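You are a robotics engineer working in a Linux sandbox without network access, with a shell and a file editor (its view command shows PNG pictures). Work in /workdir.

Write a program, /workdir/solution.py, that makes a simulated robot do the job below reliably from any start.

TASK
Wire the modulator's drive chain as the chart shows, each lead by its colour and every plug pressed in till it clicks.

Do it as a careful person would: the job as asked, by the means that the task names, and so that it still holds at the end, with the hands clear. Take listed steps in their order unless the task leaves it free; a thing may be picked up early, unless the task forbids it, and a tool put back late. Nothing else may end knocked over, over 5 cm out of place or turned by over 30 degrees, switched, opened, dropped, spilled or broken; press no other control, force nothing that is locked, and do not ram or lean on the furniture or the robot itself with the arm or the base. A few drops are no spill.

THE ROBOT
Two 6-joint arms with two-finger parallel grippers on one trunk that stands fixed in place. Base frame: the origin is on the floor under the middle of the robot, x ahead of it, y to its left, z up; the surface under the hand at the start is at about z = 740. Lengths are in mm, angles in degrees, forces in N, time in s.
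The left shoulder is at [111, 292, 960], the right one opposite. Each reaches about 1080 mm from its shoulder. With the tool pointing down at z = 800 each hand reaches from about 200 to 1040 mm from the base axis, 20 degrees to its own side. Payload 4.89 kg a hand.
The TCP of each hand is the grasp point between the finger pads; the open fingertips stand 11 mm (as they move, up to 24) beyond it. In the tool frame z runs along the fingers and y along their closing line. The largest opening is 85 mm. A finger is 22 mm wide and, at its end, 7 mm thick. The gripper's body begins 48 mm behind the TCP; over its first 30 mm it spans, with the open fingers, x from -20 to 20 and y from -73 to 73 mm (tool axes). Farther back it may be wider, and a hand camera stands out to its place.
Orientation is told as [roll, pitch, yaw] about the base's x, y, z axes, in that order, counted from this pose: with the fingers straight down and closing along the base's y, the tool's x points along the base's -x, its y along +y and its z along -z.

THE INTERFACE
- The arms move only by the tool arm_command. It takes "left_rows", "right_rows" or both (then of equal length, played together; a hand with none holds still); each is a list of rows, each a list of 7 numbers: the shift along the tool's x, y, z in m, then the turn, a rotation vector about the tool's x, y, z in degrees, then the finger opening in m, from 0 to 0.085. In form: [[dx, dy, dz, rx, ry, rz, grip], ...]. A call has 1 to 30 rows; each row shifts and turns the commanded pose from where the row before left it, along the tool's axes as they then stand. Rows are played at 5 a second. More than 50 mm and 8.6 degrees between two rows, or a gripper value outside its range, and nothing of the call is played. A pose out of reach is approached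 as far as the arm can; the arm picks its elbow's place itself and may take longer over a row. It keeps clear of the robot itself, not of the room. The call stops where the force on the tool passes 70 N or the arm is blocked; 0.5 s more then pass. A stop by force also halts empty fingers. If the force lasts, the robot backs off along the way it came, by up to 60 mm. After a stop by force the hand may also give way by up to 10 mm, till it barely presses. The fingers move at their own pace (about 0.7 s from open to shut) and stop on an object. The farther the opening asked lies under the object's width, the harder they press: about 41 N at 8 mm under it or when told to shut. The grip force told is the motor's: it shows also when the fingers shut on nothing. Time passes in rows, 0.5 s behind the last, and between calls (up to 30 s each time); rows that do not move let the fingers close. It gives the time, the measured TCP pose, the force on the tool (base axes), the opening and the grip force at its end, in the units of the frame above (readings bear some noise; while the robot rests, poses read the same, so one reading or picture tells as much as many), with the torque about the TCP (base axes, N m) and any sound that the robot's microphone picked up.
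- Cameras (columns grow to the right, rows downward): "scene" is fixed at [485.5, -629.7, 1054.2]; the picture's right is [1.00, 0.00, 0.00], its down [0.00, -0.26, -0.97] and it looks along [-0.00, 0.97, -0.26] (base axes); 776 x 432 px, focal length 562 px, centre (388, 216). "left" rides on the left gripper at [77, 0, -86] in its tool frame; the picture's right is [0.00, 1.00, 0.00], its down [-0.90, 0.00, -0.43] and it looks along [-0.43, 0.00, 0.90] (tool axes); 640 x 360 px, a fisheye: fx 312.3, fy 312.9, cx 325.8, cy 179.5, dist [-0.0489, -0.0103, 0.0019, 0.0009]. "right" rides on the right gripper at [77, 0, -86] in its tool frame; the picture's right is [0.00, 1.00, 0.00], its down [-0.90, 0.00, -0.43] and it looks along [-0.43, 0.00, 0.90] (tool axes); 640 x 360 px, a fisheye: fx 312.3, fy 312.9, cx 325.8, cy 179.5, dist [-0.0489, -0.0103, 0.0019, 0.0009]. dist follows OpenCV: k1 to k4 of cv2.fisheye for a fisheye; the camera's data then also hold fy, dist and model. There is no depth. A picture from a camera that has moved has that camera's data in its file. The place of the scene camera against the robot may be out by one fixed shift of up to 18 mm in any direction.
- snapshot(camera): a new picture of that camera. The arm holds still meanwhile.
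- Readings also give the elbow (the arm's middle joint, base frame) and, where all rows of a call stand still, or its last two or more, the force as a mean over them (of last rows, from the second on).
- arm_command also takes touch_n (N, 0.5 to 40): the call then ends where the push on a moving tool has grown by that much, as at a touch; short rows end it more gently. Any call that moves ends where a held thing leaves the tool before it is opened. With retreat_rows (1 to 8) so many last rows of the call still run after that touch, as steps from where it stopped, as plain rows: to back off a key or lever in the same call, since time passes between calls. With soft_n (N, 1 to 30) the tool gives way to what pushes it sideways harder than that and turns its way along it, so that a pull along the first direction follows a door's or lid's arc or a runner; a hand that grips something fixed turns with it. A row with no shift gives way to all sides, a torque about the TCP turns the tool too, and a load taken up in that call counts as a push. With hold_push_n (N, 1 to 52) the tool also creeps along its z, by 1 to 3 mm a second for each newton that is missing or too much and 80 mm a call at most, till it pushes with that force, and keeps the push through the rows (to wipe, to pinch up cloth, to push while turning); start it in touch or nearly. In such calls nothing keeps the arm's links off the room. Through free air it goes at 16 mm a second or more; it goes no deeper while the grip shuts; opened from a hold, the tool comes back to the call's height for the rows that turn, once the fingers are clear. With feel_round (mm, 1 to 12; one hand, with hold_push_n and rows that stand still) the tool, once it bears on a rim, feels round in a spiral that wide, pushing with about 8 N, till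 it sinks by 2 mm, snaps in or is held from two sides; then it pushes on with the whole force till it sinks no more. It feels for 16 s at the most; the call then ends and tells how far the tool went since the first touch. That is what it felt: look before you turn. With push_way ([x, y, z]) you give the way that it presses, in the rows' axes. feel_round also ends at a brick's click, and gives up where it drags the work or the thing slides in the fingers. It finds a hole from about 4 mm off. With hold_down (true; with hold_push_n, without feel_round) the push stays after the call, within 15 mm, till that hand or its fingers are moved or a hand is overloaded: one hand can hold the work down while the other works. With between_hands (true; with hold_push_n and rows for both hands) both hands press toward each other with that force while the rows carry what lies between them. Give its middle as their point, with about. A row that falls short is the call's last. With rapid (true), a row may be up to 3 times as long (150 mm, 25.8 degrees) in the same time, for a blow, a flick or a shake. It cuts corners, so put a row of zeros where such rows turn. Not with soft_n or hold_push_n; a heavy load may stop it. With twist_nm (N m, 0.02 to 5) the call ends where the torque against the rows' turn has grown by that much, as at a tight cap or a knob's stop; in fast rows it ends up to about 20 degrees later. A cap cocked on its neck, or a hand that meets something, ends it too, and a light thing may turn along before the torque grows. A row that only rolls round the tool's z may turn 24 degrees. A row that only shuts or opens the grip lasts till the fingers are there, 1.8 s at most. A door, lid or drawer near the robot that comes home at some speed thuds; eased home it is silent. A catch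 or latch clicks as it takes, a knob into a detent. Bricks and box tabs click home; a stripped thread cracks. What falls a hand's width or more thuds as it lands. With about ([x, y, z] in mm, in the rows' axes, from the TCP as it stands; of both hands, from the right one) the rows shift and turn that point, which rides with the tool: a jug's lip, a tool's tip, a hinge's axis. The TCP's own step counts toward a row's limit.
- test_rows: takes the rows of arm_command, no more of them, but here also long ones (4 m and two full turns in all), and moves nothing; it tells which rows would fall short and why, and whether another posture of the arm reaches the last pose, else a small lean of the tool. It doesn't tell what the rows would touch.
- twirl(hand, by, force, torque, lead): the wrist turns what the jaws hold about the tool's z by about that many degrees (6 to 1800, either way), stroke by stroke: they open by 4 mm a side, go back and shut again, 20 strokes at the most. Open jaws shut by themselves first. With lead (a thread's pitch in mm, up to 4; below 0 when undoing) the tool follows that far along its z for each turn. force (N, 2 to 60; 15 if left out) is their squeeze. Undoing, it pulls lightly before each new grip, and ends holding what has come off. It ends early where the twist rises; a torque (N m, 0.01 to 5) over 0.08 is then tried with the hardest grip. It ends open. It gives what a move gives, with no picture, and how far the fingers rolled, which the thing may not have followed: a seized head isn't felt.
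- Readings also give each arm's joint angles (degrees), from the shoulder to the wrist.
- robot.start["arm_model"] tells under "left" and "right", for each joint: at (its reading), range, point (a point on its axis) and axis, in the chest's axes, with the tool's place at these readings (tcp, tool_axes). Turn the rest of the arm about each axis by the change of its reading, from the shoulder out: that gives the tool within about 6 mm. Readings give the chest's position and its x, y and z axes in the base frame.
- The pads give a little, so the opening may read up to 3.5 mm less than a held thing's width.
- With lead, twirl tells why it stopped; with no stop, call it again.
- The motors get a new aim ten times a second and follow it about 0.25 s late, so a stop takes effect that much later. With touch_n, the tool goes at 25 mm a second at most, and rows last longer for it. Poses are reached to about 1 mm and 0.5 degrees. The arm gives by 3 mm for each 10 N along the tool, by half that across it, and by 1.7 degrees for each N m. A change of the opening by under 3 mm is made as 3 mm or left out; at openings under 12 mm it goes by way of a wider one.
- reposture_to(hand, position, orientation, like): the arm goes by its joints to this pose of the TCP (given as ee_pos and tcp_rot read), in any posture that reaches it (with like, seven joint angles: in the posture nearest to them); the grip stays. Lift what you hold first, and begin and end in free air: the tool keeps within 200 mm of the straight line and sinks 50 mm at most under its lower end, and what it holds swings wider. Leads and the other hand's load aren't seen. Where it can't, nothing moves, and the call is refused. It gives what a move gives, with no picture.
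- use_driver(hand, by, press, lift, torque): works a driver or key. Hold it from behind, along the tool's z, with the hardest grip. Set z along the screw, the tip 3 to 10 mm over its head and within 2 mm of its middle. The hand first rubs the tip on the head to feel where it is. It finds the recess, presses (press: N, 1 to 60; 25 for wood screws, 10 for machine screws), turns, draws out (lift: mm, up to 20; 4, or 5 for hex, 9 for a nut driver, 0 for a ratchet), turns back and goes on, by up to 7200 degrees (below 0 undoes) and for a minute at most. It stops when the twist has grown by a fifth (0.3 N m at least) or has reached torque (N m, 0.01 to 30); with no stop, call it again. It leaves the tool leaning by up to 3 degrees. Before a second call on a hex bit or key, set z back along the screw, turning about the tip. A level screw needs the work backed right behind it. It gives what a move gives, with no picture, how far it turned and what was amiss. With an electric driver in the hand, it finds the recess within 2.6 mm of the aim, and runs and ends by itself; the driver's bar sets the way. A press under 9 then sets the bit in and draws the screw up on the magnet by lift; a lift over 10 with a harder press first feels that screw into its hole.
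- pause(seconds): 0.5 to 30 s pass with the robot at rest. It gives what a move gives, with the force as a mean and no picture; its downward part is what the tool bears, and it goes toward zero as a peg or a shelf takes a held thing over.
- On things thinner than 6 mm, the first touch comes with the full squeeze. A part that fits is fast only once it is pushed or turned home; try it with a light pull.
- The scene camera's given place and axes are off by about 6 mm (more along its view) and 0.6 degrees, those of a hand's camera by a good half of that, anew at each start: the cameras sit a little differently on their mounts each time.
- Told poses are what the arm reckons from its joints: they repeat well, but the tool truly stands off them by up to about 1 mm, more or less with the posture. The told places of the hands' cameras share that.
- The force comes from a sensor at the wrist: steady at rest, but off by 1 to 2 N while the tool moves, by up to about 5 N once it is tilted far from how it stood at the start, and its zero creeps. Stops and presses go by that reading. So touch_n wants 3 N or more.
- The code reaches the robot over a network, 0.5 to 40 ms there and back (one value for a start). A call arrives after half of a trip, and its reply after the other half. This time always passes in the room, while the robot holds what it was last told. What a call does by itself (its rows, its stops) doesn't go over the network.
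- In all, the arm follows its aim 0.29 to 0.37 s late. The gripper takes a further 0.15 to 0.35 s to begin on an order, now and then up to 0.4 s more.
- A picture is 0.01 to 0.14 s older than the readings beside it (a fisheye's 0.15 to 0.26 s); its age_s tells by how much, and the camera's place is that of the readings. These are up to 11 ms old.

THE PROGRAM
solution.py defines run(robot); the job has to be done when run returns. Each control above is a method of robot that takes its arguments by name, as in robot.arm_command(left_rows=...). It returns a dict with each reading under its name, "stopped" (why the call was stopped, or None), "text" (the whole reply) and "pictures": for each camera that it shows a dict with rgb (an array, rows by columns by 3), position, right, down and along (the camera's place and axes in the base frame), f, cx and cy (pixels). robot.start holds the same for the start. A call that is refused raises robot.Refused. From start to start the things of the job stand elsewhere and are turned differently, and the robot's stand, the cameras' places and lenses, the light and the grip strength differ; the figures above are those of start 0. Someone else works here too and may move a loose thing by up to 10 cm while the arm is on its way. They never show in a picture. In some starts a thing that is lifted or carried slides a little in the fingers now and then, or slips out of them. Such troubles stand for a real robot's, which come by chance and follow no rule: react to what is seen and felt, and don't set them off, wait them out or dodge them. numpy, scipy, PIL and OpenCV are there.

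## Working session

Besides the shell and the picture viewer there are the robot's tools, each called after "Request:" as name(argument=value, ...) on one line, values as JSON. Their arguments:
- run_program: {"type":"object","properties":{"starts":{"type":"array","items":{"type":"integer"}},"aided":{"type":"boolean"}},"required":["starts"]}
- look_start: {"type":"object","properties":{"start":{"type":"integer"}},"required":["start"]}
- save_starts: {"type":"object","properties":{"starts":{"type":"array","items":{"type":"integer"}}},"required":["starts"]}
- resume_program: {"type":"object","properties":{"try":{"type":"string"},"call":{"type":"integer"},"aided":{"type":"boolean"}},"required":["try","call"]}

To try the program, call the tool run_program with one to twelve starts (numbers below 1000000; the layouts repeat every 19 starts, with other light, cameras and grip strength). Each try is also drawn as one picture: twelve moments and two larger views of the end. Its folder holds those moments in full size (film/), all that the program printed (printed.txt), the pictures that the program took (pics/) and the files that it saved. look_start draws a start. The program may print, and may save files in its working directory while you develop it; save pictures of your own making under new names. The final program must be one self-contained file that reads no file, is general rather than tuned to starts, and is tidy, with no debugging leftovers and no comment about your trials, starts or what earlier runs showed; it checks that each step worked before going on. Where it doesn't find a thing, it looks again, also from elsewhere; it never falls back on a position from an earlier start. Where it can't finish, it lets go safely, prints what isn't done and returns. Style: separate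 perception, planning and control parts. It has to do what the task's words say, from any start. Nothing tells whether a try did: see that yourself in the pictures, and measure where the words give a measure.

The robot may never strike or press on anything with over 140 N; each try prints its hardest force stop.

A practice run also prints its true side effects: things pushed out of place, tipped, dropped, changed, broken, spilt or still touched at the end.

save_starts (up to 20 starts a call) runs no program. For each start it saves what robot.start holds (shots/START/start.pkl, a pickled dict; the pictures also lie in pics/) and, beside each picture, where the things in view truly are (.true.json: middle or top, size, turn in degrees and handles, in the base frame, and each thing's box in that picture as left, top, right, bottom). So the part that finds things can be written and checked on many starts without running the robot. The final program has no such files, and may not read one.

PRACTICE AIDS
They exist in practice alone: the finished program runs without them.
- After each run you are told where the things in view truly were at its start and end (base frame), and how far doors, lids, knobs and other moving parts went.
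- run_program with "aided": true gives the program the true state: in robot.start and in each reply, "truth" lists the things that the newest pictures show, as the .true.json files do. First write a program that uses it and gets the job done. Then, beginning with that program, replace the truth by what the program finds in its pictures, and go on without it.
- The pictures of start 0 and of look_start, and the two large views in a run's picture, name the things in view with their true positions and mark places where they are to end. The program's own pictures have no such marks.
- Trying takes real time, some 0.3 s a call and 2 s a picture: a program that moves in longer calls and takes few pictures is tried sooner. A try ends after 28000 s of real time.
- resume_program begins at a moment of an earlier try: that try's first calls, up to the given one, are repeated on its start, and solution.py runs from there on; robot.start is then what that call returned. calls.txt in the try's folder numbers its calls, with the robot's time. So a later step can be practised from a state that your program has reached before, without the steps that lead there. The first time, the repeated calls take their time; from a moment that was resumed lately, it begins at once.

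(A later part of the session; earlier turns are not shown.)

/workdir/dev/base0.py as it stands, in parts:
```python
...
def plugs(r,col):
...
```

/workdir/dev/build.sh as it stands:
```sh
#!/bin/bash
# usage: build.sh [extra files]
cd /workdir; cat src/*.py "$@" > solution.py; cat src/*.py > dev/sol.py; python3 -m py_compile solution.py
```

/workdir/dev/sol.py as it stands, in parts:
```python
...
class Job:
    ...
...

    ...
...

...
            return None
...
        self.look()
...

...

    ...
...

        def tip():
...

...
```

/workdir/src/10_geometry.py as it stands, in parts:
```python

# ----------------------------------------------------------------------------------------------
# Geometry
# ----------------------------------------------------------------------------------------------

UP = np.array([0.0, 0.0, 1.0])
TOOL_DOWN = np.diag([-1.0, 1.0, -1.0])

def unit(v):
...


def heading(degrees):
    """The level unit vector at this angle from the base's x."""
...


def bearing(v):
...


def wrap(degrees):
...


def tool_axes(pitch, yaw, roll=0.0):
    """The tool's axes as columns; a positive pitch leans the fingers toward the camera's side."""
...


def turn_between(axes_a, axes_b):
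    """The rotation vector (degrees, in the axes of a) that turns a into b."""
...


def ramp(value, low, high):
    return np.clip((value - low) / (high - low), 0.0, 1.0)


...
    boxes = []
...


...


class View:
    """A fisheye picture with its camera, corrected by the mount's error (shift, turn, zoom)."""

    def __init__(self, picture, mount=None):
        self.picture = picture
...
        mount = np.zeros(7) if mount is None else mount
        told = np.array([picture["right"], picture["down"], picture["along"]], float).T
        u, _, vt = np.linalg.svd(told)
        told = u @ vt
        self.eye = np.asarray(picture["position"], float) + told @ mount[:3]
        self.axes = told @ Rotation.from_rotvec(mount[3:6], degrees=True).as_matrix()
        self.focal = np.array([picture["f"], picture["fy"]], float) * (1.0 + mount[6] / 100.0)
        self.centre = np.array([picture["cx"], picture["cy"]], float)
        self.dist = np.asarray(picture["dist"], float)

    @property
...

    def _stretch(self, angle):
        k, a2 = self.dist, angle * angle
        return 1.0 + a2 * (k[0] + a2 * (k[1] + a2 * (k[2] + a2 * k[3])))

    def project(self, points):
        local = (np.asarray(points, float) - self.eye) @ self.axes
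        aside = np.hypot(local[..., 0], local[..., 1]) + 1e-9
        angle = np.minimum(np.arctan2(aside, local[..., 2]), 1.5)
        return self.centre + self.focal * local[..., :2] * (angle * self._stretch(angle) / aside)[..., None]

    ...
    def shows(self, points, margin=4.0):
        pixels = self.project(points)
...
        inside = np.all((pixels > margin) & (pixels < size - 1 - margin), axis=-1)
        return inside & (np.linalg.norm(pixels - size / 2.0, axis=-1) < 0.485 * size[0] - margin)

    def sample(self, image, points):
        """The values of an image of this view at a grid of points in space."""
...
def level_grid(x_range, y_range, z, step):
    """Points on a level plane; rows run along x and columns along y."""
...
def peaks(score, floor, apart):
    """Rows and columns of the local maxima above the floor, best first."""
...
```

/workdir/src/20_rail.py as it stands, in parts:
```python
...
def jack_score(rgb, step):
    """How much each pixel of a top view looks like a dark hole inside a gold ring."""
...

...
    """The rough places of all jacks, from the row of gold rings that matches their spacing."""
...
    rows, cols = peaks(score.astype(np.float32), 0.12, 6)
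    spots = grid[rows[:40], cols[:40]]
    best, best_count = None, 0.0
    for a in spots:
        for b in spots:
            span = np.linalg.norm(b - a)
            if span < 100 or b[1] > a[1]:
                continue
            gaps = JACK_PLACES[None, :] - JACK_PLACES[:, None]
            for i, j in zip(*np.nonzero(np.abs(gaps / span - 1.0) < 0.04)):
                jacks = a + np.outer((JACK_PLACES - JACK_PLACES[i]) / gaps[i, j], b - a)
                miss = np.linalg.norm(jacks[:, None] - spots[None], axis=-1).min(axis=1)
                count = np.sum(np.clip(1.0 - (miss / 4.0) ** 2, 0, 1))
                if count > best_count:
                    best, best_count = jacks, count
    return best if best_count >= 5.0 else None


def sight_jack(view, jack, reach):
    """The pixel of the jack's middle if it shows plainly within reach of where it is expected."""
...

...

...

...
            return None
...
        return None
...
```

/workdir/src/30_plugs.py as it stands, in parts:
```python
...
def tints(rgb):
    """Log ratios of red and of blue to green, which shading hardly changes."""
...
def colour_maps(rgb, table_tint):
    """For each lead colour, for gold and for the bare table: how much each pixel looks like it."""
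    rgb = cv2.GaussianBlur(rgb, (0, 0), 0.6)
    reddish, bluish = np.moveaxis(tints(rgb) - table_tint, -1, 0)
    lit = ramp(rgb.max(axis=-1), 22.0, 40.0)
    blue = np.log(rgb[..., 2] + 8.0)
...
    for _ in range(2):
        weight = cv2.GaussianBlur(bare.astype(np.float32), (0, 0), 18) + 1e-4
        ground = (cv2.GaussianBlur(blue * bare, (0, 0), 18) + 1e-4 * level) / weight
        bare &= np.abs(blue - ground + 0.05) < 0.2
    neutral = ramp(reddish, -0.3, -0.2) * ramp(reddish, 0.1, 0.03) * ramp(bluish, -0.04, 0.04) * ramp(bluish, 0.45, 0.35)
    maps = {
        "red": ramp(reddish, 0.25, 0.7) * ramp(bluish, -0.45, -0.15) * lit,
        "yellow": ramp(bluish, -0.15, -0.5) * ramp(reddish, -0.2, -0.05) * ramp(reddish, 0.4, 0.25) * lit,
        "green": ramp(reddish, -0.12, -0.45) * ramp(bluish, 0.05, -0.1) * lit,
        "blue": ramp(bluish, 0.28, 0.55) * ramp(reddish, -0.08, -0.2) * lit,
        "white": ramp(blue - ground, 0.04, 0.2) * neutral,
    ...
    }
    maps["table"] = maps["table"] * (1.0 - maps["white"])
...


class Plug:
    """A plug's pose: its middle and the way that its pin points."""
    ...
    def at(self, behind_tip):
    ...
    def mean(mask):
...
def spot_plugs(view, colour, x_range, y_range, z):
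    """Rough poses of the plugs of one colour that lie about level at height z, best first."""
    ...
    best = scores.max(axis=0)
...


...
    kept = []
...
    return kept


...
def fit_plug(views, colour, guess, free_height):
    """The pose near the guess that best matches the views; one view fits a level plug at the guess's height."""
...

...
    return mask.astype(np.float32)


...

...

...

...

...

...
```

```bash
cd /workdir; cat > src/00_head.py <<'EOF'
"""Wires the modulator's drive chain: five coax leads, each into the two jacks that the chart gives.

The left hand does the work with its own camera. It takes a lying plug with its fingers leaning by
45 degrees, turns a quarter turn so that the pin points down, and presses it in till it clicks.
Lengths are in mm, angles in degrees, forces in N, and places in the base frame.
"""

import cv2
import numpy as np
from scipy.optimize import least_squares
from scipy.spatial.transform import Rotation

# The modules' jacks along the rail, by their distance from the first one.
JACKS = {
    "pulser out": 0.0, "switch gate": 65.0, "switch in": 105.0, "switch out": 145.0,
    "oscillator out": 217.5, "attenuator in": 290.0, "attenuator out": 330.0,
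    "amplifier in": 387.0, "amplifier out": 433.0, "load in": 505.0,
}
CHART = {
    "red": ("oscillator out", "attenuator in"),
    "yellow": ("attenuator out", "switch in"),
    "green": ("pulser out", "switch gate"),
    "blue": ("switch out", "amplifier in"),
    "white": ("amplifier out", "load in"),
}
JACK_PLACES = np.array(list(JACKS.values()))

TABLE_Z = 740.0
MODULE_HEIGHT, MODULE_DEPTH, RING_HEIGHT = 36.0, 74.0, 1.8
PLATE_HEIGHT, PLATE_DEPTH = 4.0, 104.0

# A plug, measured from its pin's tip: the gold collar, then the coloured body and its taper.
PLUG_LENGTH, PLUG_RADIUS, END_RADIUS = 40.0, 7.0, 3.5
COLLAR_FROM, COLLAR_TO, TAPER_FROM = 10.0, 15.0, 34.5
CORD_LENGTH, CORD_RADIUS = 320.0, 1.7

# The hand, in the tool frame.
CAMERA_PLACE = np.array([77.0, 0.0, -86.0])
CAMERA_PITCH = 25.5
PAD_HALF, PAD_END, WIDE_OPEN = 11.0, 24.0, 85.0
LEAN = 45.0
GRIP_BEHIND_TIP = 31.0
EOF
python3 - <<'EOF'
s=open('/workdir/src/10_geometry.py').read()
s=s.replace('''class View:
    """A fisheye''','''def ramp(value, low, high):
    return np.clip((value - low) / (high - low), 0.0, 1.0)


def hand_boxes(opening):
    """The hand as boxes (low corner, high corner) in the tool frame; the fingers' boxes come first."""
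    half, end = opening / 2.0, PAD_END - 13.0 * (opening / WIDE_OPEN) ** 2
    boxes = []
    for x, y0, y1, z0, z1 in ((PAD_HALF, half, half + 7.5, end - 20, end),
                              (PAD_HALF, half, half + 12, end - 40, end - 16),
                              (15, half, half + 25, end - 62, end - 38),
                              (20, half + 8, max(half + 32, 50), end - 80, end - 50)):
        boxes += [((-x, y0, z0), (x, y1, z1)), ((-x, -y1, z0), (x, -y0, z1))]
    boxes += [((-20, -68, -100), (20, 68, -56)), ((-38, -38, -310), (38, 38, -100)),
              ((-55, -22, -122), (-34, 22, -84)), ((38, -22, -125), (100, 22, -84))]
    return np.array(boxes, float)


def box_points(box, spacing):
    ticks = [np.linspace(a, b, int(np.ceil((b - a) / spacing)) + 1) for a, b in zip(*box)]
    return np.stack(np.meshgrid(*ticks), -1).reshape(-1, 3)


class View:
    """A fisheye''')
s=s.replace('''        self.picture = picture
        self.rgb = np.asarray(picture["rgb"], np.float32)
''','''        self.picture = picture
        self.maps = {}
''').replace('''    def _stretch(''','''    @property
    def rgb(self):
        return np.asarray(self.picture["rgb"], np.float32)

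    def _stretch(''').replace("size = np.array(self.rgb.shape[1::-1])",'size = np.array(self.picture["rgb"].shape[1::-1])')
open('/workdir/src/10_geometry.py','w').write(s)

s=open('/workdir/src/20_rail.py').read()
s='''

# ----------------------------------------------------------------------------------------------
# Perception: the rail and its jacks
# ----------------------------------------------------------------------------------------------
'''+s[1:]
s=s.replace('''def find_jack_row(view, top_z):
    """The rough places of all jacks, from the row of gold rings that matches their spacing."""
    grid = level_grid((350, 850), (-250, 700), top_z, 1.0)
    score = jack_score(view.sample(view.rgb, grid), 1.0) * view.shows(grid)
''','''def find_jack_row(views):
    """The rough places of all jacks, from the row of gold rings that matches their spacing."""
    grid = level_grid((350, 950), (-300, 750), TABLE_Z + MODULE_HEIGHT, 1.0)
    score = np.max([jack_score(view.sample(view.rgb, grid), 1.0) * view.shows(grid) for view in views], axis=0)
''')
s+='''

def calibrate(pictures, rough_jacks):
    """The camera mount's error and the jacks' places that together explain all pictures, or None."""
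    def jacks_of(rail):
        return rail[:3] + np.outer(JACK_PLACES, heading(rail[3]))

    def misfit(values):
        views, jacks = [View(picture, values[:7]) for picture in pictures], jacks_of(values[7:])
        errors = [(views[k].project(jacks[j]) - pixel) / 0.4 for k, j, pixel in sightings]
        return np.concatenate(errors + [values[:7] / [4, 4, 5, 0.4, 0.4, 0.4, 0.3]])

    row = rough_jacks[-1] - rough_jacks[0]
    first = rough_jacks.mean(axis=0) - unit(row) * JACK_PLACES.mean()
    values = np.r_[np.zeros(7), first, bearing(row)]
    for reach in (12.0, 6.0, 3.0):
        sightings = []
        for k, picture in enumerate(pictures):
            view = View(picture, values[:7])
            for j, jack in enumerate(jacks_of(values[7:])):
                pixel = sight_jack(view, jack, reach) if np.linalg.norm(jack - view.eye) < 330 else None
                if pixel is not None:
                    sightings.append((k, j, pixel))
        if len(sightings) < 14:
            return None
        fit = least_squares(misfit, values, loss="soft_l1")
        values = fit.x
    if np.median(np.abs(fit.fun[:-7])) > 1.2:
        return None
    return values[:7], jacks_of(values[7:]) - RING_HEIGHT * UP
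'''
open('/workdir/src/20_rail.py','w').write(s)

s=open('/workdir/src/30_plugs.py').read()
s=s.replace('''def ramp(value, low, high):
    return np.clip((value - low) / (high - low), 0.0, 1.0)

''','''# ----------------------------------------------------------------------------------------------
# Perception: plugs and cords
# ----------------------------------------------------------------------------------------------
''')
s=s.replace('''    level = np.median(blue[(np.abs(reddish) < 0.08) & (np.abs(bluish) < 0.1)], axis=None) if rgb.size else 0
    bare = (np.abs(reddish) < 0.1) & (bluish > -0.2) & (bluish < 0.07) & (blue > np.nan_to_num(level) - 0.7)
''','''    bare = (np.abs(reddish) < 0.1) & (bluish > -0.2) & (bluish < 0.07) & (lit > 0.99)
    level = np.median(blue[bare] if bare.any() else blue)
    bare &= blue > level - 0.7
''').replace("np.nan_to_num(level)","level")
s=s.replace('''    return [Plug(grid[r, c], heading(angles[scores[:, r, c].argmax()]), best[r, c])
            for r, c in zip(*peaks(best, 0.42, 7))][:6]
''','''    return distinct([Plug(grid[r, c], heading(angles[scores[:, r, c].argmax()]), best[r, c])
                     for r, c in zip(*peaks(best, 0.55, 5))])[:5]


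def distinct(plugs):
    """The plugs, best first, without those that overlap a better one."""
    kept = []
    for plug in sorted(plugs, key=lambda p: -p.score):
        body = np.array([plug.at(s) for s in (12, 20, 28, 36)])[:, None, :2]
        if all(np.linalg.norm(body - np.array([other.at(s) for s in range(6, 42, 3)])[:, :2], axis=-1).min() > 9
               for other in kept):
            kept.append(plug)
    return kept
''')
s+='''

def finger_mask(view, place, axes, opening):
    """1 where the view is free of the hand's own fingers and inside the lens' circle."""
    height, width = view.picture["rgb"].shape[:2]
    mask = np.zeros((height, width), np.uint8)
    cv2.circle(mask, (width // 2, height // 2), int(0.48 * width), 1, -1)
    for box in hand_boxes(opening)[:8]:
        pixels = view.project(place + box_points(box + [[-1.5] * 3, [1.5] * 3], 12.0) @ axes.T)
        cv2.fillConvexPoly(mask, cv2.convexHull(np.round(pixels).astype(np.int32)), 0)
    return mask.astype(np.float32)


class TopView:
    """Colour maps of a level patch, each point taken from the view that sees it most squarely."""

    def __init__(self, views, x_range, y_range, z, step):
        self.grid, self.step = level_grid(x_range, y_range, z, step), step
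        steep = np.array([unit(view.eye - self.grid)[..., 2] * (view.sample(view.maps["open"], self.grid) > 0.99)
                          for view in views])
        choice, self.seen = steep.argmax(axis=0), steep.max(axis=0) > 0.3
        self.maps = {}
        for name in (*CHART, "table"):
            layers = np.array([view.sample(view.maps[name], self.grid) for view in views])
            self.maps[name] = np.take_along_axis(layers, choice[None], 0)[0] * self.seen

    def cells(self, points):
        index = np.round((np.asarray(points)[..., :2] - self.grid[0, 0, :2]) / self.step).astype(int)
        index = np.clip(index, 0, np.array(self.grid.shape[:2]) - 1)
        return index[..., 0], index[..., 1]

    def footprint(self, plugs, margin):
        mask = np.zeros(self.grid.shape[:2], np.uint8)
        for plug in plugs:
            ends = [tuple(int(v) for v in self.cells(plug.at(s))[::-1]) for s in (5, PLUG_LENGTH - 5)]
            cv2.line(mask, *ends, 1, int(2 * (PLUG_RADIUS + margin) / self.step))
        return mask > 0

    def distance_to(self, mask):
        return cv2.distanceTransform((~mask).astype(np.uint8), cv2.DIST_L2, 5) * self.step

    def bulky(self, plugs):
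        """Where something stands that is wider than any plug or cord."""
        other = ((self.maps["table"] < 0.5) & self.seen & ~self.footprint(plugs, 5.0)).astype(np.uint8)
        size = int(15 / self.step) | 1
        return cv2.morphologyEx(other, cv2.MORPH_OPEN, np.ones((size, size), np.uint8)) > 0
'''
open('/workdir/src/30_plugs.py','w').write(s)
EOF
cat > src/50_hand.py <<'EOF'


# ----------------------------------------------------------------------------------------------
# Control: one hand
# ----------------------------------------------------------------------------------------------

class Hand:
    """Moves one arm through poses in the base frame and keeps its last readings."""

    def __init__(self, robot, side):
        self.robot, self.side = robot, side
        self.heard = []
        self._read(robot.start)
        self.opening = min(self.width, WIDE_OPEN)
        self.aim, self.aim_axes = self.place.copy(), self.axes.copy()

    def _read(self, reply):
        self.reply = reply
        roll, pitch, yaw = reply[self.side + "_tcp_rot"]
        self.place = np.array(reply[self.side + "_ee_pos"], float)
        self.axes = tool_axes(pitch, yaw, roll)
        self.force = np.array(reply.get(self.side + "_mean force", reply[self.side + "_wrist_force"]), float)
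        self.width = float(reply[self.side + "_width"])
        if reply.get("heard"):
            self.heard.append(str(reply["heard"]))

    def _rows(self, poses, step, turn_step):
        """Rows through these poses, each with the pose where it ends."""
        rows, place, axes = [], self.aim, self.aim_axes
        for goal, goal_axes in poses:
            shift, turn = goal - place, turn_between(axes, goal_axes)
            count = int(max(1, np.ceil(np.linalg.norm(shift) / step), np.ceil(np.linalg.norm(turn) / turn_step)))
            for _ in range(count):
                row = [*(axes.T @ shift / count / 1000.0), *(turn / count), self.opening / 1000.0]
                place = place + shift / count
                axes = axes @ Rotation.from_rotvec(turn / count, degrees=True).as_matrix()
                rows.append(([float(v) for v in row], place, axes))
        return rows

    def _resume(self, rows):
        """Takes up the commanded pose that a stopped call has left."""
        if "row's line" not in self.reply["stopped"]:
            self.aim, self.aim_axes = self.place.copy(), self.axes.copy()
            return
        poses = [(self.aim, self.aim_axes)] + [row[1:] for row in rows]
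        stops = []
        for (start, axes), (end, end_axes) in zip(poses, poses[1:]):
            part = np.clip((self.place - start) @ (end - start) / max((end - start) @ (end - start), 1e-9), 0, 1)
            turn = Rotation.from_rotvec(part * turn_between(axes, end_axes), degrees=True).as_matrix()
            stops.append((start + part * (end - start), axes @ turn))
        self.aim, self.aim_axes = min(stops, key=lambda stop: np.linalg.norm(stop[0] - self.place))

    def follow(self, poses, step=40.0, turn_step=8.0, rest=0, loaded=False, **options):
        """Goes through the poses and rests for some rows; False if it was stopped or fell short."""
        rows = self._rows(poses, step, turn_step)
        rows += [([0.0] * 6 + [self.opening / 1000.0], *rows[-1][1:])] * rest
        for first in range(0, len(rows), 30):
            part = rows[first:first + 30]
            self._read(self.robot.arm_command(**{self.side + "_rows": [row[0] for row in part]}, **options))
            if self.reply["stopped"]:
                self._resume(part)
                return False
            self.aim, self.aim_axes = part[-1][1:]
        miss = np.linalg.norm(self.place - self.aim), np.linalg.norm(turn_between(self.axes, self.aim_axes))
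        if not loaded and (miss[0] > 4.0 or miss[1] > 2.0):
            self.aim, self.aim_axes = self.place.copy(), self.axes.copy()
            return miss[0] < 10.0 and miss[1] < 5.0
        return True

    def move(self, place, axes=None, **options):
        return self.follow([(np.asarray(place, float), self.aim_axes if axes is None else axes)], **options)

    def shift(self, by, **options):
        return self.move(self.aim + by, **options)

    def feel(self, by, newtons, step=1.5):
        """Moves slowly; True if it met something on the way."""
        self.shift(by, step=step, touch_n=newtons)
        return bool(self.reply["stopped"])

    def grip(self, opening, loaded=False):
        self.opening = opening
        self.shift(np.zeros(3), rest=2, loaded=loaded)

    def reaches(self, poses):
        rows = [row[0] for row in self._rows(poses, 300.0, 60.0)]
        return "fall short" not in self.robot.test_rows(**{self.side + "_rows": rows})["text"]

    def picture(self):
        return self.robot.snapshot(camera=self.side)["pictures"][self.side]
EOF
cat > src/40_plan.py <<'EOF'


# ----------------------------------------------------------------------------------------------
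# Planning
# ----------------------------------------------------------------------------------------------

def viewpoint(target, distance, pitch, yaw=0.0, slant=None):
    """A hand pose whose camera stands at this distance from the target, its line of sight slanted
    from the vertical away from the camera's side; by default the target is in the picture's middle."""
    slant = CAMERA_PITCH - pitch if slant is None else slant
    sight = np.sin(np.radians(slant)) * heading(yaw) - np.cos(np.radians(slant)) * UP
    axes = tool_axes(pitch, yaw)
    return target - distance * sight - axes @ CAMERA_PLACE, axes


class Bench:
    """The rail's place, what has been plugged in, and the room that the hand has."""

    def __init__(self, jacks):
        self.jacks = dict(zip(JACKS, jacks))
        self.origin = jacks[0] - MODULE_HEIGHT * UP
        self.along = unit(jacks[-1] - jacks[0])
        self.back = np.cross(UP, self.along)
        self.yaw = bearing(self.back)
        self.table_z = float(self.origin[2])
        self.plugged = {}
        self.clutter = None

    def point(self, along, back, height=0.0):
        return self.origin + along * self.along + back * self.back + height * UP

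    def local(self, points):
        """Distances along the rail, behind the row of jacks and above the table."""
        offset = np.asarray(points) - self.origin
        return offset @ self.along, offset @ self.back, offset[..., 2]

    def ground(self, points):
        """The height of the table, the plate or the modules under these points."""
        along, back, _ = self.local(points)
        beyond = np.abs(along - JACK_PLACES[-1] / 2) - JACK_PLACES[-1] / 2
        plate = (np.abs(back) < PLATE_DEPTH / 2) & (beyond < 55)
        module = (np.abs(back) < MODULE_DEPTH / 2) & (beyond < 31)
        return self.table_z + np.where(module, MODULE_HEIGHT, plate * PLATE_HEIGHT)

    def room(self, place, axes, opening):
        """How far the hand at this pose stays from modules, plugged-in plugs, chart, wall and clutter."""
        points = place + np.vstack([box_points(box, 14.0) for box in hand_boxes(opening)]) @ axes.T
        along, back, height = self.local(points)
        beyond = np.abs(along - JACK_PLACES[-1] / 2) - JACK_PLACES[-1] / 2
        gaps = [np.max([np.abs(back) - MODULE_DEPTH / 2, beyond - 31, height - MODULE_HEIGHT + 4], axis=0),
                np.maximum(70 + 0.5 * height - back, height - 290),
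                along + 230]
        for name in self.plugged:
            aside = np.hypot(along - JACKS[name], back)
            gaps.append(np.maximum(aside - PLUG_RADIUS - 2, height - MODULE_HEIGHT - PLUG_LENGTH))
        if self.clutter is not None:
            top, distance = self.clutter
            gaps.append(np.maximum(distance[top.cells(points)], height - 55))
        return float(np.min(gaps))


class Grasp:
    """A pose at which the pads' lowest edge, as they shut, lies at a point beside a plug or cord."""

    def __init__(self, point, pitch, yaw, opening):
        self.point, self.pitch, self.yaw, self.opening = np.asarray(point, float), pitch, yaw, opening
        self.axes = tool_axes(pitch, yaw)
        self.edge = np.array([-PAD_HALF * np.sign(pitch), 0.0, PAD_END])
        self.place = self.point - self.axes @ self.edge


def leaning_grasp(plug, ground):
    """The grasp from which a quarter turn of the hand brings the pin straight down."""
    point = plug.at(GRIP_BEHIND_TIP)
    return Grasp([*point[:2], ground], LEAN, bearing(-plug.way), 24.0)


def crowding(top, plug, from_tip, to_tip, out_to):
    """The area (square mm) beside a plug, where the fingers are to go, that isn't bare table."""
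    s, t = np.meshgrid(np.arange(from_tip, to_tip, 1.0), np.arange(PLUG_RADIUS + 2.0, out_to, 1.0))
    side = unit(np.cross(UP, plug.way))
    points = plug.at(s[..., None])[None] + np.array([-1, 1])[:, None, None, None] * t[..., None] * side
    leads = np.max([top.maps[colour] for colour in CHART], axis=0)
    return float(np.sum(leads[top.cells(points)] > 0.45))


def landing_spot(bench, top, ignore, anchor, toward):
    """A free spot of the table, in the cord's reach of the anchor, for a plug to be taken from."""
    taken = np.max([top.maps[colour] for colour in CHART if colour not in ignore], axis=0) > 0.4
    free = top.distance_to(taken | ~top.seen | top.bulky([]))
    best, best_cost = None, np.inf
    for along in np.arange(-40.0, JACK_PLACES[-1] + 20, 10.0):
        for back in np.arange(-250.0, -165.0, 10.0):
            spot = bench.point(along, back)
            if anchor is not None and np.linalg.norm((spot - anchor)[:2]) > 235:
                continue
            strip = np.array([bench.point(along, back + d) for d in (-25, 0, 25, 50)])
            cost = np.linalg.norm(spot[:2] - toward[:2]) / 8 - 2 * min(free[top.cells(strip)].min(), 40)
            if cost < best_cost:
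                best, best_cost = spot, cost
    return best


def search_pattern():
    """Offsets (behind, along) at which to try a pin, likeliest first."""
    offsets = [np.array([back, along]) for back in np.arange(-7.5, 7.6, 2.5) for along in (0.0, -2.5, 2.5)]
    return sorted(offsets, key=lambda offset: np.hypot(offset[0], 2.2 * offset[1]))
EOF
cat > src/60_job.py <<'EOF'


# ----------------------------------------------------------------------------------------------
# Control: the job
# ----------------------------------------------------------------------------------------------

class Job:
    def __init__(self, robot):
        self.hand, self.idle_hand = Hand(robot, "left"), Hand(robot, "right")
        self.mount = self.bench = self.table_tint = self.top = None
        self.plugs = {}
        self.aim_errors = []

    def look(self):
        hand = self.hand
        view = View(hand.picture(), self.mount)
        if self.table_tint is None:
            strip = np.array([[self.bench.point(along, back) for along in range(0, 500, 5)]
                              for back in range(-280, -80, 5)])
            self.table_tint = np.median(tints(view.sample(view.rgb, strip))[view.shows(strip)], axis=0)
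        view.maps = colour_maps(view.rgb, self.table_tint)
        view.maps["open"] = finger_mask(view, hand.place, hand.axes, min(hand.width, WIDE_OPEN))
        return view

    def travel(self, place, axes, opening=None):
        """Goes to a pose with an empty hand, by way of a height that clears everything on the bench."""
        hand, safe = self.hand, TABLE_Z + 150.0
        hand.opening = hand.opening if opening is None else opening
        poses = [(place, axes)]
        if np.linalg.norm((place - hand.aim)[:2]) > 110:
            poses = [(np.r_[p[:2], safe], a) for p, a in ((hand.aim, hand.aim_axes), (place, axes)) if p[2] < safe] + poses
        return hand.follow(poses, rest=2)

    def find_rail(self):
        views = []
        for x, y in ((560, 300), (640, 120), (700, 300), (500, 120)):
            self.travel(np.array([x, y, 1030.0]), tool_axes(10, 0))
            views.append(View(self.hand.picture()))
            rough = find_jack_row(views[-1:])
            rough = find_jack_row(views) if rough is None else rough
            if rough is None:
                continue
            yaw, pictures = bearing(np.cross(UP, rough[-1] - rough[0])), []
            for index, pitch, turn, slant in ((1, 20, 0, None), (2, -35, 0, 45), (3, 5, 50, None), (5, 30, 0, -15),
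                                              (7, 5, -50, None), (7, -35, 0, 45), (8, 15, 0, None)):
                self.travel(*viewpoint(rough[index], 205.0, pitch, yaw + turn, slant))
                pictures.append(self.hand.picture())
            found = calibrate(pictures, rough)
            if found is not None:
                self.mount, self.bench = found[0], Bench(found[1])
                note("rail", found[1][0], self.bench.yaw, "mount", self.mount)
                return True
        return False

    def survey(self):
        bench, views = self.bench, []
        stations = sorted((0.0, 250.0, 500.0), key=lambda a: np.linalg.norm(bench.point(a, -150) - self.hand.aim))
        stations = sorted(stations, reverse=stations.index(500.0) < stations.index(0.0))
        for along in stations:
            self.travel(*viewpoint(bench.point(along, -170), 360.0, 18, bench.yaw, 0), WIDE_OPEN)
            views.append(self.look())
        corners = np.array([bench.point(along, back) for along in (-150, 720) for back in (-330, 90)])
        (x0, y0, _), (x1, y1, _) = corners.min(axis=0), corners.max(axis=0)
        self.top = TopView(views, (x0, x1), (y0, y1), bench.table_z + CORD_RADIUS, 1.0)
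        for colour in CHART:
            found = []
            for view in views if sum(c == colour for c in bench.plugged.values()) < 2 else []:
                for rough in spot_plugs(view, colour, (x0, x1), view.eye[1] + np.array([-190, 190]),
                                        bench.table_z + PLUG_RADIUS):
                    if bench.local(rough.middle)[1] < -60:
                        plug = fit_plug([view], colour, rough, False)
                        plug.score += rough.score
                        found.append(plug)
            self.plugs[colour] = [plug for plug in distinct(found) if plug.score > 1.05][:2]
        bulky = self.top.bulky(sum(self.plugs.values(), []))
        along, back, _ = bench.local(self.top.grid)
        bulky &= (back > -300) & (along > -100) & ((back < -70) | (along > JACK_PLACES[-1] + 70))
        bench.clutter = self.top, self.top.distance_to(bulky)
        note("survey", {c: [(p.middle[:2], bearing(-p.way), p.score) for p in v] for c, v in self.plugs.items()})

    def inspect(self, colour, rough):
        """The pose of a plug from two near views, and the table around it."""
        bench, views, plug = self.bench, [], rough
        for aside in (80.0, 0.0):
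            side = unit(np.cross(UP, plug.way))
            side *= np.sign(side @ (bench.point(250, -200) - plug.middle)) or 1.0
            place, axes = viewpoint(plug.middle + aside * side, 195.0, 20, bench.yaw, 0)
            while bench.room(place, axes, WIDE_OPEN) < 20 and place[2] < TABLE_Z + 300:
                place = place + 10 * UP
            self.travel(place, axes, WIDE_OPEN)
            views.append(self.look())
        x, y, z = plug.middle
        near = spot_plugs(views[1], colour, (x - 60, x + 60), (y - 60, y + 60), z)
        near = [p for p in near if np.linalg.norm(p.middle - plug.middle) < 12]
        if not near:
            return None, None
        plug = fit_plug(views, colour, near[0], True)
        note("inspect", colour, plug.middle, bearing(-plug.way), "rise", np.degrees(np.arcsin(plug.way[2])), plug.score)
        return plug, TopView(views[1:], (x - 110, x + 110), (y - 110, y + 110), bench.table_z + CORD_RADIUS, 0.5)

    def take(self, colour, plug):
        """Takes a lying plug with leaning fingers; gives its pose in the tool frame."""
        hand, bench = self.hand, self.bench
        grasp = leaning_grasp(plug, bench.table_z)
        hand.opening = 30.0
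        hand.follow([(grasp.place + 70 * UP, grasp.axes), (grasp.place + 22 * UP, grasp.axes)], rest=2)
        level = Plug([*plug.middle[:2], bench.table_z + PLUG_RADIUS], plug.way * [1, 1, 0])
        again = fit_plug([self.look()], colour, level, False)
        note("hover", again.middle - plug.middle, wrap(bearing(again.way) - bearing(plug.way)), again.score)
        if again.score < 0.3 or np.linalg.norm(again.middle - level.middle) > 3:
            return None
        hand.opening = grasp.opening
        hand.shift(grasp.place + 6 * UP - hand.place, step=10)
        touched = hand.feel(-11 * UP, 4)
        ground = (hand.place + hand.axes @ grasp.edge)[2]
        note("touch", touched, ground, hand.place - grasp.place)
        hand.shift(0.8 * UP)
        hand.grip(0.0)
        note("grip", hand.width, hand.reply["left_gripper_force"], (hand.place + hand.axes @ grasp.edge)[2])
        self.look()
        middle = hand.axes.T @ (np.r_[plug.middle[:2], ground + PLUG_RADIUS] - hand.place)
        return Plug(middle * [1, 0, 1], hand.axes.T @ level.way * [1, 0, 1])

    def upright(self, held, yaw=0.0):
        """The tool axes with which the held plug points straight down."""
        return tool_axes(-np.degrees(np.arctan2(held.way[0], held.way[2])), self.bench.yaw + yaw)

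    def carry_first(self, held, name, partner, other, colour):
        hand, bench = self.hand, self.bench
        axes, jack = self.upright(held), bench.jacks[name]
        tip = axes @ held.at(0)
        side = np.sign(JACKS[partner] - JACKS[name])
        spot = landing_spot(bench, self.top, [colour], jack, bench.point(JACKS[name] + 100 * side, -200))
        note("landing", spot)
        half = tool_axes(0, bench.yaw)
        hand.shift(50 * UP, step=15)
        self.look()
        over = np.r_[other.at(60)[:2], bench.table_z + 300]
        hand.follow([(over, half), (over + 120 * UP, half), (spot + 420 * UP, half)], step=30, rest=3)
        self.look()
        way = unit((jack - spot) * [1, 1, 0])
        hand.follow([(spot + 345 * UP + 10 * way, half), (spot + 280 * UP + 70 * way, half),
                     (spot + 190 * UP + 140 * way, axes), (jack + 60 * UP - tip - 20 * way, axes),
                     (jack + 20 * UP - tip, axes)], step=20, turn_step=6, rest=2)

    def carry_second(self, held, name, partner):
        hand, bench = self.hand, self.bench
        axes, jack = self.upright(held), bench.jacks[name]
        tip = axes @ held.at(0)
        span = JACKS[name] - JACKS[partner]
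        hand.shift(30 * UP, step=15)
        self.look()
        if abs(span) < 120:
            path = [(JACKS[name], -90, 170), (JACKS[name], 20, 230), (JACKS[name], 60, 200), (JACKS[name], 60, 110),
                    (JACKS[name], 25, 75)]
        else:
            path = [(JACKS[partner] + 0.6 * span, -90, 150), (JACKS[partner] + 0.6 * span, 20, 190),
                    (JACKS[partner] + 0.65 * span, 55, 170), (JACKS[partner] + 0.85 * span, 50, 110), (JACKS[name], 15, 85)]
        hand.follow([(bench.point(*p) - tip, axes) for p in path] + [(jack + 20 * UP - tip, axes)], step=20, turn_step=6, rest=2)

    def press_in(self, held, name):
        """Feels for the hole with the pin and presses the plug in; True once it has clicked."""
        hand, bench = self.hand, self.bench
        jack = bench.jacks[name]
        give = hand.axes @ np.diag([0.15, 0.15, 0.3]) @ hand.axes.T
        bias = np.median(self.aim_errors, axis=0) if self.aim_errors else np.zeros(3)

        def tip():
            return hand.place + hand.axes @ held.at(0) - jack

        self.look()
        for offset in search_pattern()[:9]:
            goal = bias + offset[0] * bench.back + offset[1] * bench.along
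            hand.shift((goal + 4 * UP - tip()), step=6, rest=2)
            if np.linalg.norm((goal - tip())[:2]) > 0.6:
                hand.shift((goal - tip()) * [1, 1, 0], rest=2)
            rest = hand.force.copy()
            if not offset.any():
                self.look()
            note(" probe", offset, tip(), rest)
            hand.heard.clear()
            hand.feel(-14 * UP, 5, 1.2)
            push = np.zeros(3)
            for _ in range(16):
                hand.shift(give @ (6.0 * -UP + 0.7 * push * [1, 1, 0]), rest=2, loaded=True)
                push = hand.force - rest
                note("   push", tip(), push, hand.heard)
                if "snap" in " ".join(hand.heard):
                    self.aim_errors.append(tip() * [1, 1, 0])
                    hand.shift(give @ push, rest=2, loaded=True)
                    return True
                if push[2] > 9 and tip()[2] > -2.2 or push[2] > 42 or tip()[2] < -14.5:
                    break
            hand.shift(give @ push, loaded=True)
            if tip()[2] < -2.2:
                return False
            hand.shift((4 - tip()[2]) * UP, step=4)
        return False

    def let_go(self):
        hand = self.hand
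        self.look()
        hand.grip(24.0)
        hand.shift(-55 * hand.aim_axes[:, 2], step=12, rest=1)
        self.look()
        hand.shift(70 * UP - 30 * self.bench.back, step=25)

    def run(self):
        self.idle_hand.move([380.0, -560.0, 1080.0], tool_axes(0, 0))
        if not self.find_rail():
            return
        for colour, names in CHART.items():
            for first, (name, partner) in ((True, names), (False, names[::-1])):
                self.survey()
                options = []
                for rough in self.plugs[colour]:
                    grasp = leaning_grasp(rough, self.bench.table_z)
                    options.append((crowding(self.top, rough, 22, 42, 21), self.bench.room(grasp.place, grasp.axes, 24), rough))
                note("options", colour, name, [o[:2] for o in options])
                options = [o for o in options if o[1] > 3]
                if not options:
                    break
                plug, site = self.inspect(colour, min(options, key=lambda o: o[0])[2])
                held = self.take(colour, plug) if plug else None
                if held is None:
                    break
                if first:
                    other = max(self.plugs[colour], key=lambda p: np.linalg.norm(p.middle - plug.middle))
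                    self.carry_first(held, name, partner, other, colour)
                else:
                    self.carry_second(held, name, partner)
                note("carried", self.hand.width, self.hand.force, self.hand.reply["stopped"], self.hand.heard)
                done = self.hand.width > 10 and self.press_in(held, name)
                note("RESULT", colour, name, done)
                self.let_go()
                self.bench.plugged[name] = colour
        self.survey()
        for along in (120, 380):
            self.travel(*viewpoint(self.bench.point(along, 0, 36), 260.0, 10, self.bench.yaw, 10))
            self.look()


def run(robot):
    Job(robot).run()
EOF
cat > dev/dbg.py <<'EOF'


import sys as _sys, traceback as _tb, pickle as _pk
_log=open('log.txt','w',buffering=1); _state={'t':0,'calls':0,'pic':0,'truth':None}
def _f(v):
    if isinstance(v,(float,np.floating)): return '%.2f'%v if abs(v)<2 else '%.1f'%v
    if isinstance(v,(np.ndarray,list,tuple)): return '['+' '.join(_f(x) for x in v)+']'
    if isinstance(v,dict): return '{'+', '.join(f'{k}:{_f(x)}' for k,x in v.items())+'}'
    return str(v)
def note(*a):
    print('t%.0f c%d p%d'%(_state['t'],_state['calls'],_state['pic']),*[_f(x) for x in a],file=_log)
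class _Spy:
    def __init__(s,r): s.r=r; s.start=r.start; s.Refused=r.Refused
    def __getattr__(s,n):
        def call(**k):
            r=getattr(s.r,n)(**k); _state['calls']+=1; _state['t']=r.get('t',_state['t'])
            if n=='snapshot':
                _state['pic']+=1
                _shots.append({'n':_state['pic'],'call':_state['calls'],'truth':r.get('truth'),'last':_state.get('last'),'cam':k['camera']})
            if n=='arm_command':
                _state['last']={a:b for a,b in r.items() if a.startswith('left_')}
                odd=[(a,b) for a,b in r.items() if not a.startswith(('left_','right_','chest','left joints','right joints','hardest','stops so')) and a not in('text','truth','pictures','t','stopped')]
                if odd or (r['stopped'] and 'as was asked' not in r['stopped']): note('   !',r['stopped'],odd)
            return r
        return call
_shots=[]
_run=run
def run(robot):
    import builtins
    _p=builtins.print
    try: _run(_Spy(robot))
    except Exception:
        _log.write(_tb.format_exc()); _p(_tb.format_exc()[-600:])
    _pk.dump(_shots,open('shots.pkl','wb'))
    _p(' '.join(l.split('RESULT')[1].strip()+';' for l in open('log.txt') if 'RESULT' in l))
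EOF
cat > dev/show.py <<'EOF'
import sys,glob,cv2,numpy as np
run=sys.argv[1]; cols=int(sys.argv[2]); sc=float(sys.argv[3])
fs=sorted([f for f in glob.glob(f'/workdir/runs/{run}/pics/*.png') if not f.split('/')[-1].startswith('000_')],key=lambda f:int(f.split('/')[-1].split('_')[0]))
ims=[]
for a in sys.argv[4:]:
    if ':' in a:
        r,a=a.split(':'); g=sorted([f for f in glob.glob(f'/workdir/runs/{r}/pics/*.png') if not f.split('/')[-1].startswith('000_')],key=lambda f:int(f.split('/')[-1].split('_')[0]))
    else: g=fs; r=''
    n=int(a); im=cv2.imread(g[n-1 if n>0 else n]); im=cv2.resize(im,(int(640*sc),int(360*sc)),interpolation=cv2.INTER_AREA if sc<1 else cv2.INTER_CUBIC)
    cv2.putText(im,r+' '+a,(5,18),0,0.6,(255,0,255),2); ims.append(im)
while len(ims)%cols: ims.append(np.zeros_like(ims[0]))
cv2.imwrite('/workdir/tmp/a.png',np.vstack([np.hstack(ims[i:i+cols]) for i in range(0,len(ims),cols)]))
EOF
dev/build.sh dev/dbg.py
```

```text
(no output)
```

Request:
run_program(starts=[0,8,14], aided=true)

```text
start 0: the program ran to its end; ended at 741 s after 497 calls; force stops 0; side effects: none; picture: runs/009_start0/film.png
truly, at the start (base frame, mm): blue coax lead middle [514.0, 434.0, 742.0]; blue coax plug middle [432.0, 406.0, 747.0], turned -74.0 degrees; blue coax plug middle [447.0, 356.0, 747.0], turned -74.0 degrees; red coax lead middle [508.0, 291.0, 742.0]; red coax plug middle [426.0, 285.0, 747.0], turned -95.0 degrees; red coax plug middle [422.0, 231.0, 747.0], turned -95.0 degrees; white coax lead middle [441.0, 138.0, 743.0]; white coax plug middle [354.0, 194.0, 747.0], turned -107.0 degrees; white coax plug middle [338.0, 142.0, 747.0], turned -107.0 degrees; green coax lead middle [508.0, 62.0, 743.0]; green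 coax plug middle [435.0, 123.0, 747.0], turned -92.0 degrees; green coax plug middle [433.0, 69.0, 747.0], turned -92.0 degrees; yellow coax lead middle [500.0, -88.0, 743.0]; yellow coax plug middle [409.0, -94.0, 747.0], turned -88.0 degrees; yellow coax plug middle [411.0, -147.0, 747.0], turned -88.0 degrees; slotted holder middle [598.0, -190.0, 757.0], turned -90.0 degrees
truly, at the end (base frame, mm): blue coax lead middle [640.0, 188.0, 823.0]; blue coax plug middle [614.0, 53.0, 787.0], turned 79.0 degrees; blue coax plug middle [612.0, 295.0, 789.0], turned -99.0 degrees; red coax lead middle [626.0, 250.0, 791.0]; red coax plug middle [510.0, 241.0, 750.0], turned 119.0 degrees; red coax plug middle [614.0, 222.0, 788.0], turned -82.0 degrees; white coax lead middle [667.0, -23.0, 789.0]; white coax plug middle [614.0, 7.0, 787.0], turned -86.0 degrees; white coax plug middle [615.0, -65.0, 792.0], turned 12.0 degrees; green coax lead middle [620.0, 414.0, 864.0]; green coax plug middle [614.0, 375.0, 787.0], turned 104.0 degrees; green coax plug middle [613.0, 440.0, 787.0], turned -93.0 degrees; yellow coax lead middle [605.0, 182.0, 790.0]; yellow coax plug middle [614.0, 110.0, 786.0], turned -99.0 degrees; yellow coax plug middle [470.0, 189.0, 747.0], turned 107.0 degrees; wiring chart middle [845.0, 201.0, 873.0], turned -83.0 degrees
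red oscillator out False; yellow attenuator out True; green pulser out True; green switch gate True; blue switch out True; blue amplifier in True; white amplifier out True; white load in False;

start 8: the program ran to its end; ended at 491 s after 335 calls; force stops 0; side effects: none; picture: runs/009_start8/film.png
truly, at the start (base frame, mm): blue coax lead middle [602.0, 527.0, 743.0]; blue coax plug middle [504.0, 555.0, 747.0], turned -92.0 degrees; blue coax plug middle [501.0, 503.0, 747.0], turned -92.0 degrees; red coax lead middle [565.0, 309.0, 742.0]; red coax plug middle [492.0, 353.0, 747.0], turned -114.0 degrees; red coax plug middle [470.0, 304.0, 747.0], turned -114.0 degrees; white coax lead middle [586.0, 183.0, 748.0]; white coax plug middle [505.0, 220.0, 747.0], turned -81.0 degrees; white coax plug middle [514.0, 167.0, 747.0], turned -81.0 degrees; green coax lead middle [481.0, 11.0, 743.0]; green coax plug middle [390.0, 60.0, 747.0], turned -103.0 degrees; green coax plug middle [378.0, 8.0, 747.0], turned -103.0 degrees; yellow coax lead middle [507.0, -84.0, 743.0]; yellow coax plug middle [405.0, -71.0, 747.0], turned -82.0 degrees; yellow coax plug middle [412.0, -124.0, 747.0], turned -82.0 degrees; slotted holder middle [548.0, -190.0, 757.0], turned -90.0 degrees
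truly, at the end (base frame, mm): blue coax lead middle [602.0, 527.0, 743.0]; blue coax plug middle [504.0, 555.0, 747.0], turned -92.0 degrees; blue coax plug middle [501.0, 503.0, 747.0], turned -92.0 degrees; red coax lead middle [705.0, 178.0, 791.0]; red coax plug middle [665.0, 150.0, 793.0], turned 68.0 degrees; red coax plug middle [664.0, 223.0, 790.0], turned -93.0 degrees; white coax lead middle [587.0, 182.0, 747.0]; white coax plug middle [505.0, 220.0, 747.0], turned -81.0 degrees; white coax plug middle [514.0, 164.0, 747.0], turned -83.0 degrees; green coax lead middle [680.0, 398.0, 787.0]; green coax plug middle [552.0, 348.0, 749.0], turned 111.0 degrees; green coax plug middle [664.0, 440.0, 787.0], turned -91.0 degrees; yellow coax lead middle [682.0, 210.0, 812.0]; yellow coax plug middle [664.0, 110.0, 790.0], turned -93.0 degrees; yellow coax plug middle [664.0, 335.0, 791.0], turned 101.0 degrees; wiring chart middle [889.0, 206.0, 873.0], turned -85.0 degrees
red oscillator out False; red attenuator in False; yellow attenuator out False; yellow switch in False; green pulser out True; blue switch out False; blue amplifier in False;

start 14: the program ran to its end; ended at 542 s after 351 calls; force stops 0; side effects: none; picture: runs/009_start14/film.png
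truly, at the start (base frame, mm): blue coax lead middle [431.0, 489.0, 743.0]; blue coax plug middle [329.0, 479.0, 747.0], turned -69.0 degrees; blue coax plug middle [348.0, 429.0, 747.0], turned -69.0 degrees; red coax lead middle [463.0, 327.0, 743.0]; red coax plug middle [364.0, 354.0, 747.0], turned -90.0 degrees; red coax plug middle [364.0, 300.0, 747.0], turned -90.0 degrees; white coax lead middle [498.0, 162.0, 742.0]; white coax plug middle [417.0, 181.0, 747.0], turned -112.0 degrees; white coax plug middle [397.0, 132.0, 747.0], turned -112.0 degrees; green coax lead middle [517.0, 42.0, 742.0]; green coax plug middle [448.0, 49.0, 747.0], turned -110.0 degrees; green coax plug middle [429.0, -1.0, 747.0], turned -110.0 degrees; yellow coax lead middle [490.0, -141.0, 743.0]; yellow coax plug middle [408.0, -87.0, 747.0], turned -117.0 degrees; yellow coax plug middle [384.0, -135.0, 747.0], turned -117.0 degrees; slotted holder middle [598.0, -190.0, 757.0], turned -90.0 degrees
truly, at the end (base frame, mm): blue coax lead middle [431.0, 489.0, 743.0]; blue coax plug middle [329.0, 479.0, 747.0], turned -69.0 degrees; blue coax plug middle [348.0, 429.0, 747.0], turned -69.0 degrees; red coax lead middle [625.0, 219.0, 795.0]; red coax plug middle [613.0, 222.0, 789.0], turned -99.0 degrees; red coax plug middle [614.0, 150.0, 787.0], turned 105.0 degrees; white coax lead middle [621.0, 10.0, 783.0]; white coax plug middle [615.0, 7.0, 792.0], turned -79.0 degrees; white coax plug middle [496.0, -26.0, 750.0], turned -89.0 degrees; green coax lead middle [582.0, 435.0, 786.0]; green coax plug middle [464.0, 372.0, 747.0], turned 166.0 degrees; green coax plug middle [614.0, 440.0, 791.0], turned -92.0 degrees; yellow coax lead middle [624.0, 182.0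, 796.0]; yellow coax plug middle [614.0, 110.0, 791.0], turned -90.0 degrees; yellow coax plug middle [496.0, 202.0, 749.0], turned 80.0 degrees; slotted holder middle [598.0, -190.0, 757.0], turned -90.0 degrees
red oscillator out False; red attenuator in True; yellow attenuator out False; green pulser out False; green switch gate False; blue switch out False; blue amplifier in False; white amplifier out False;
```

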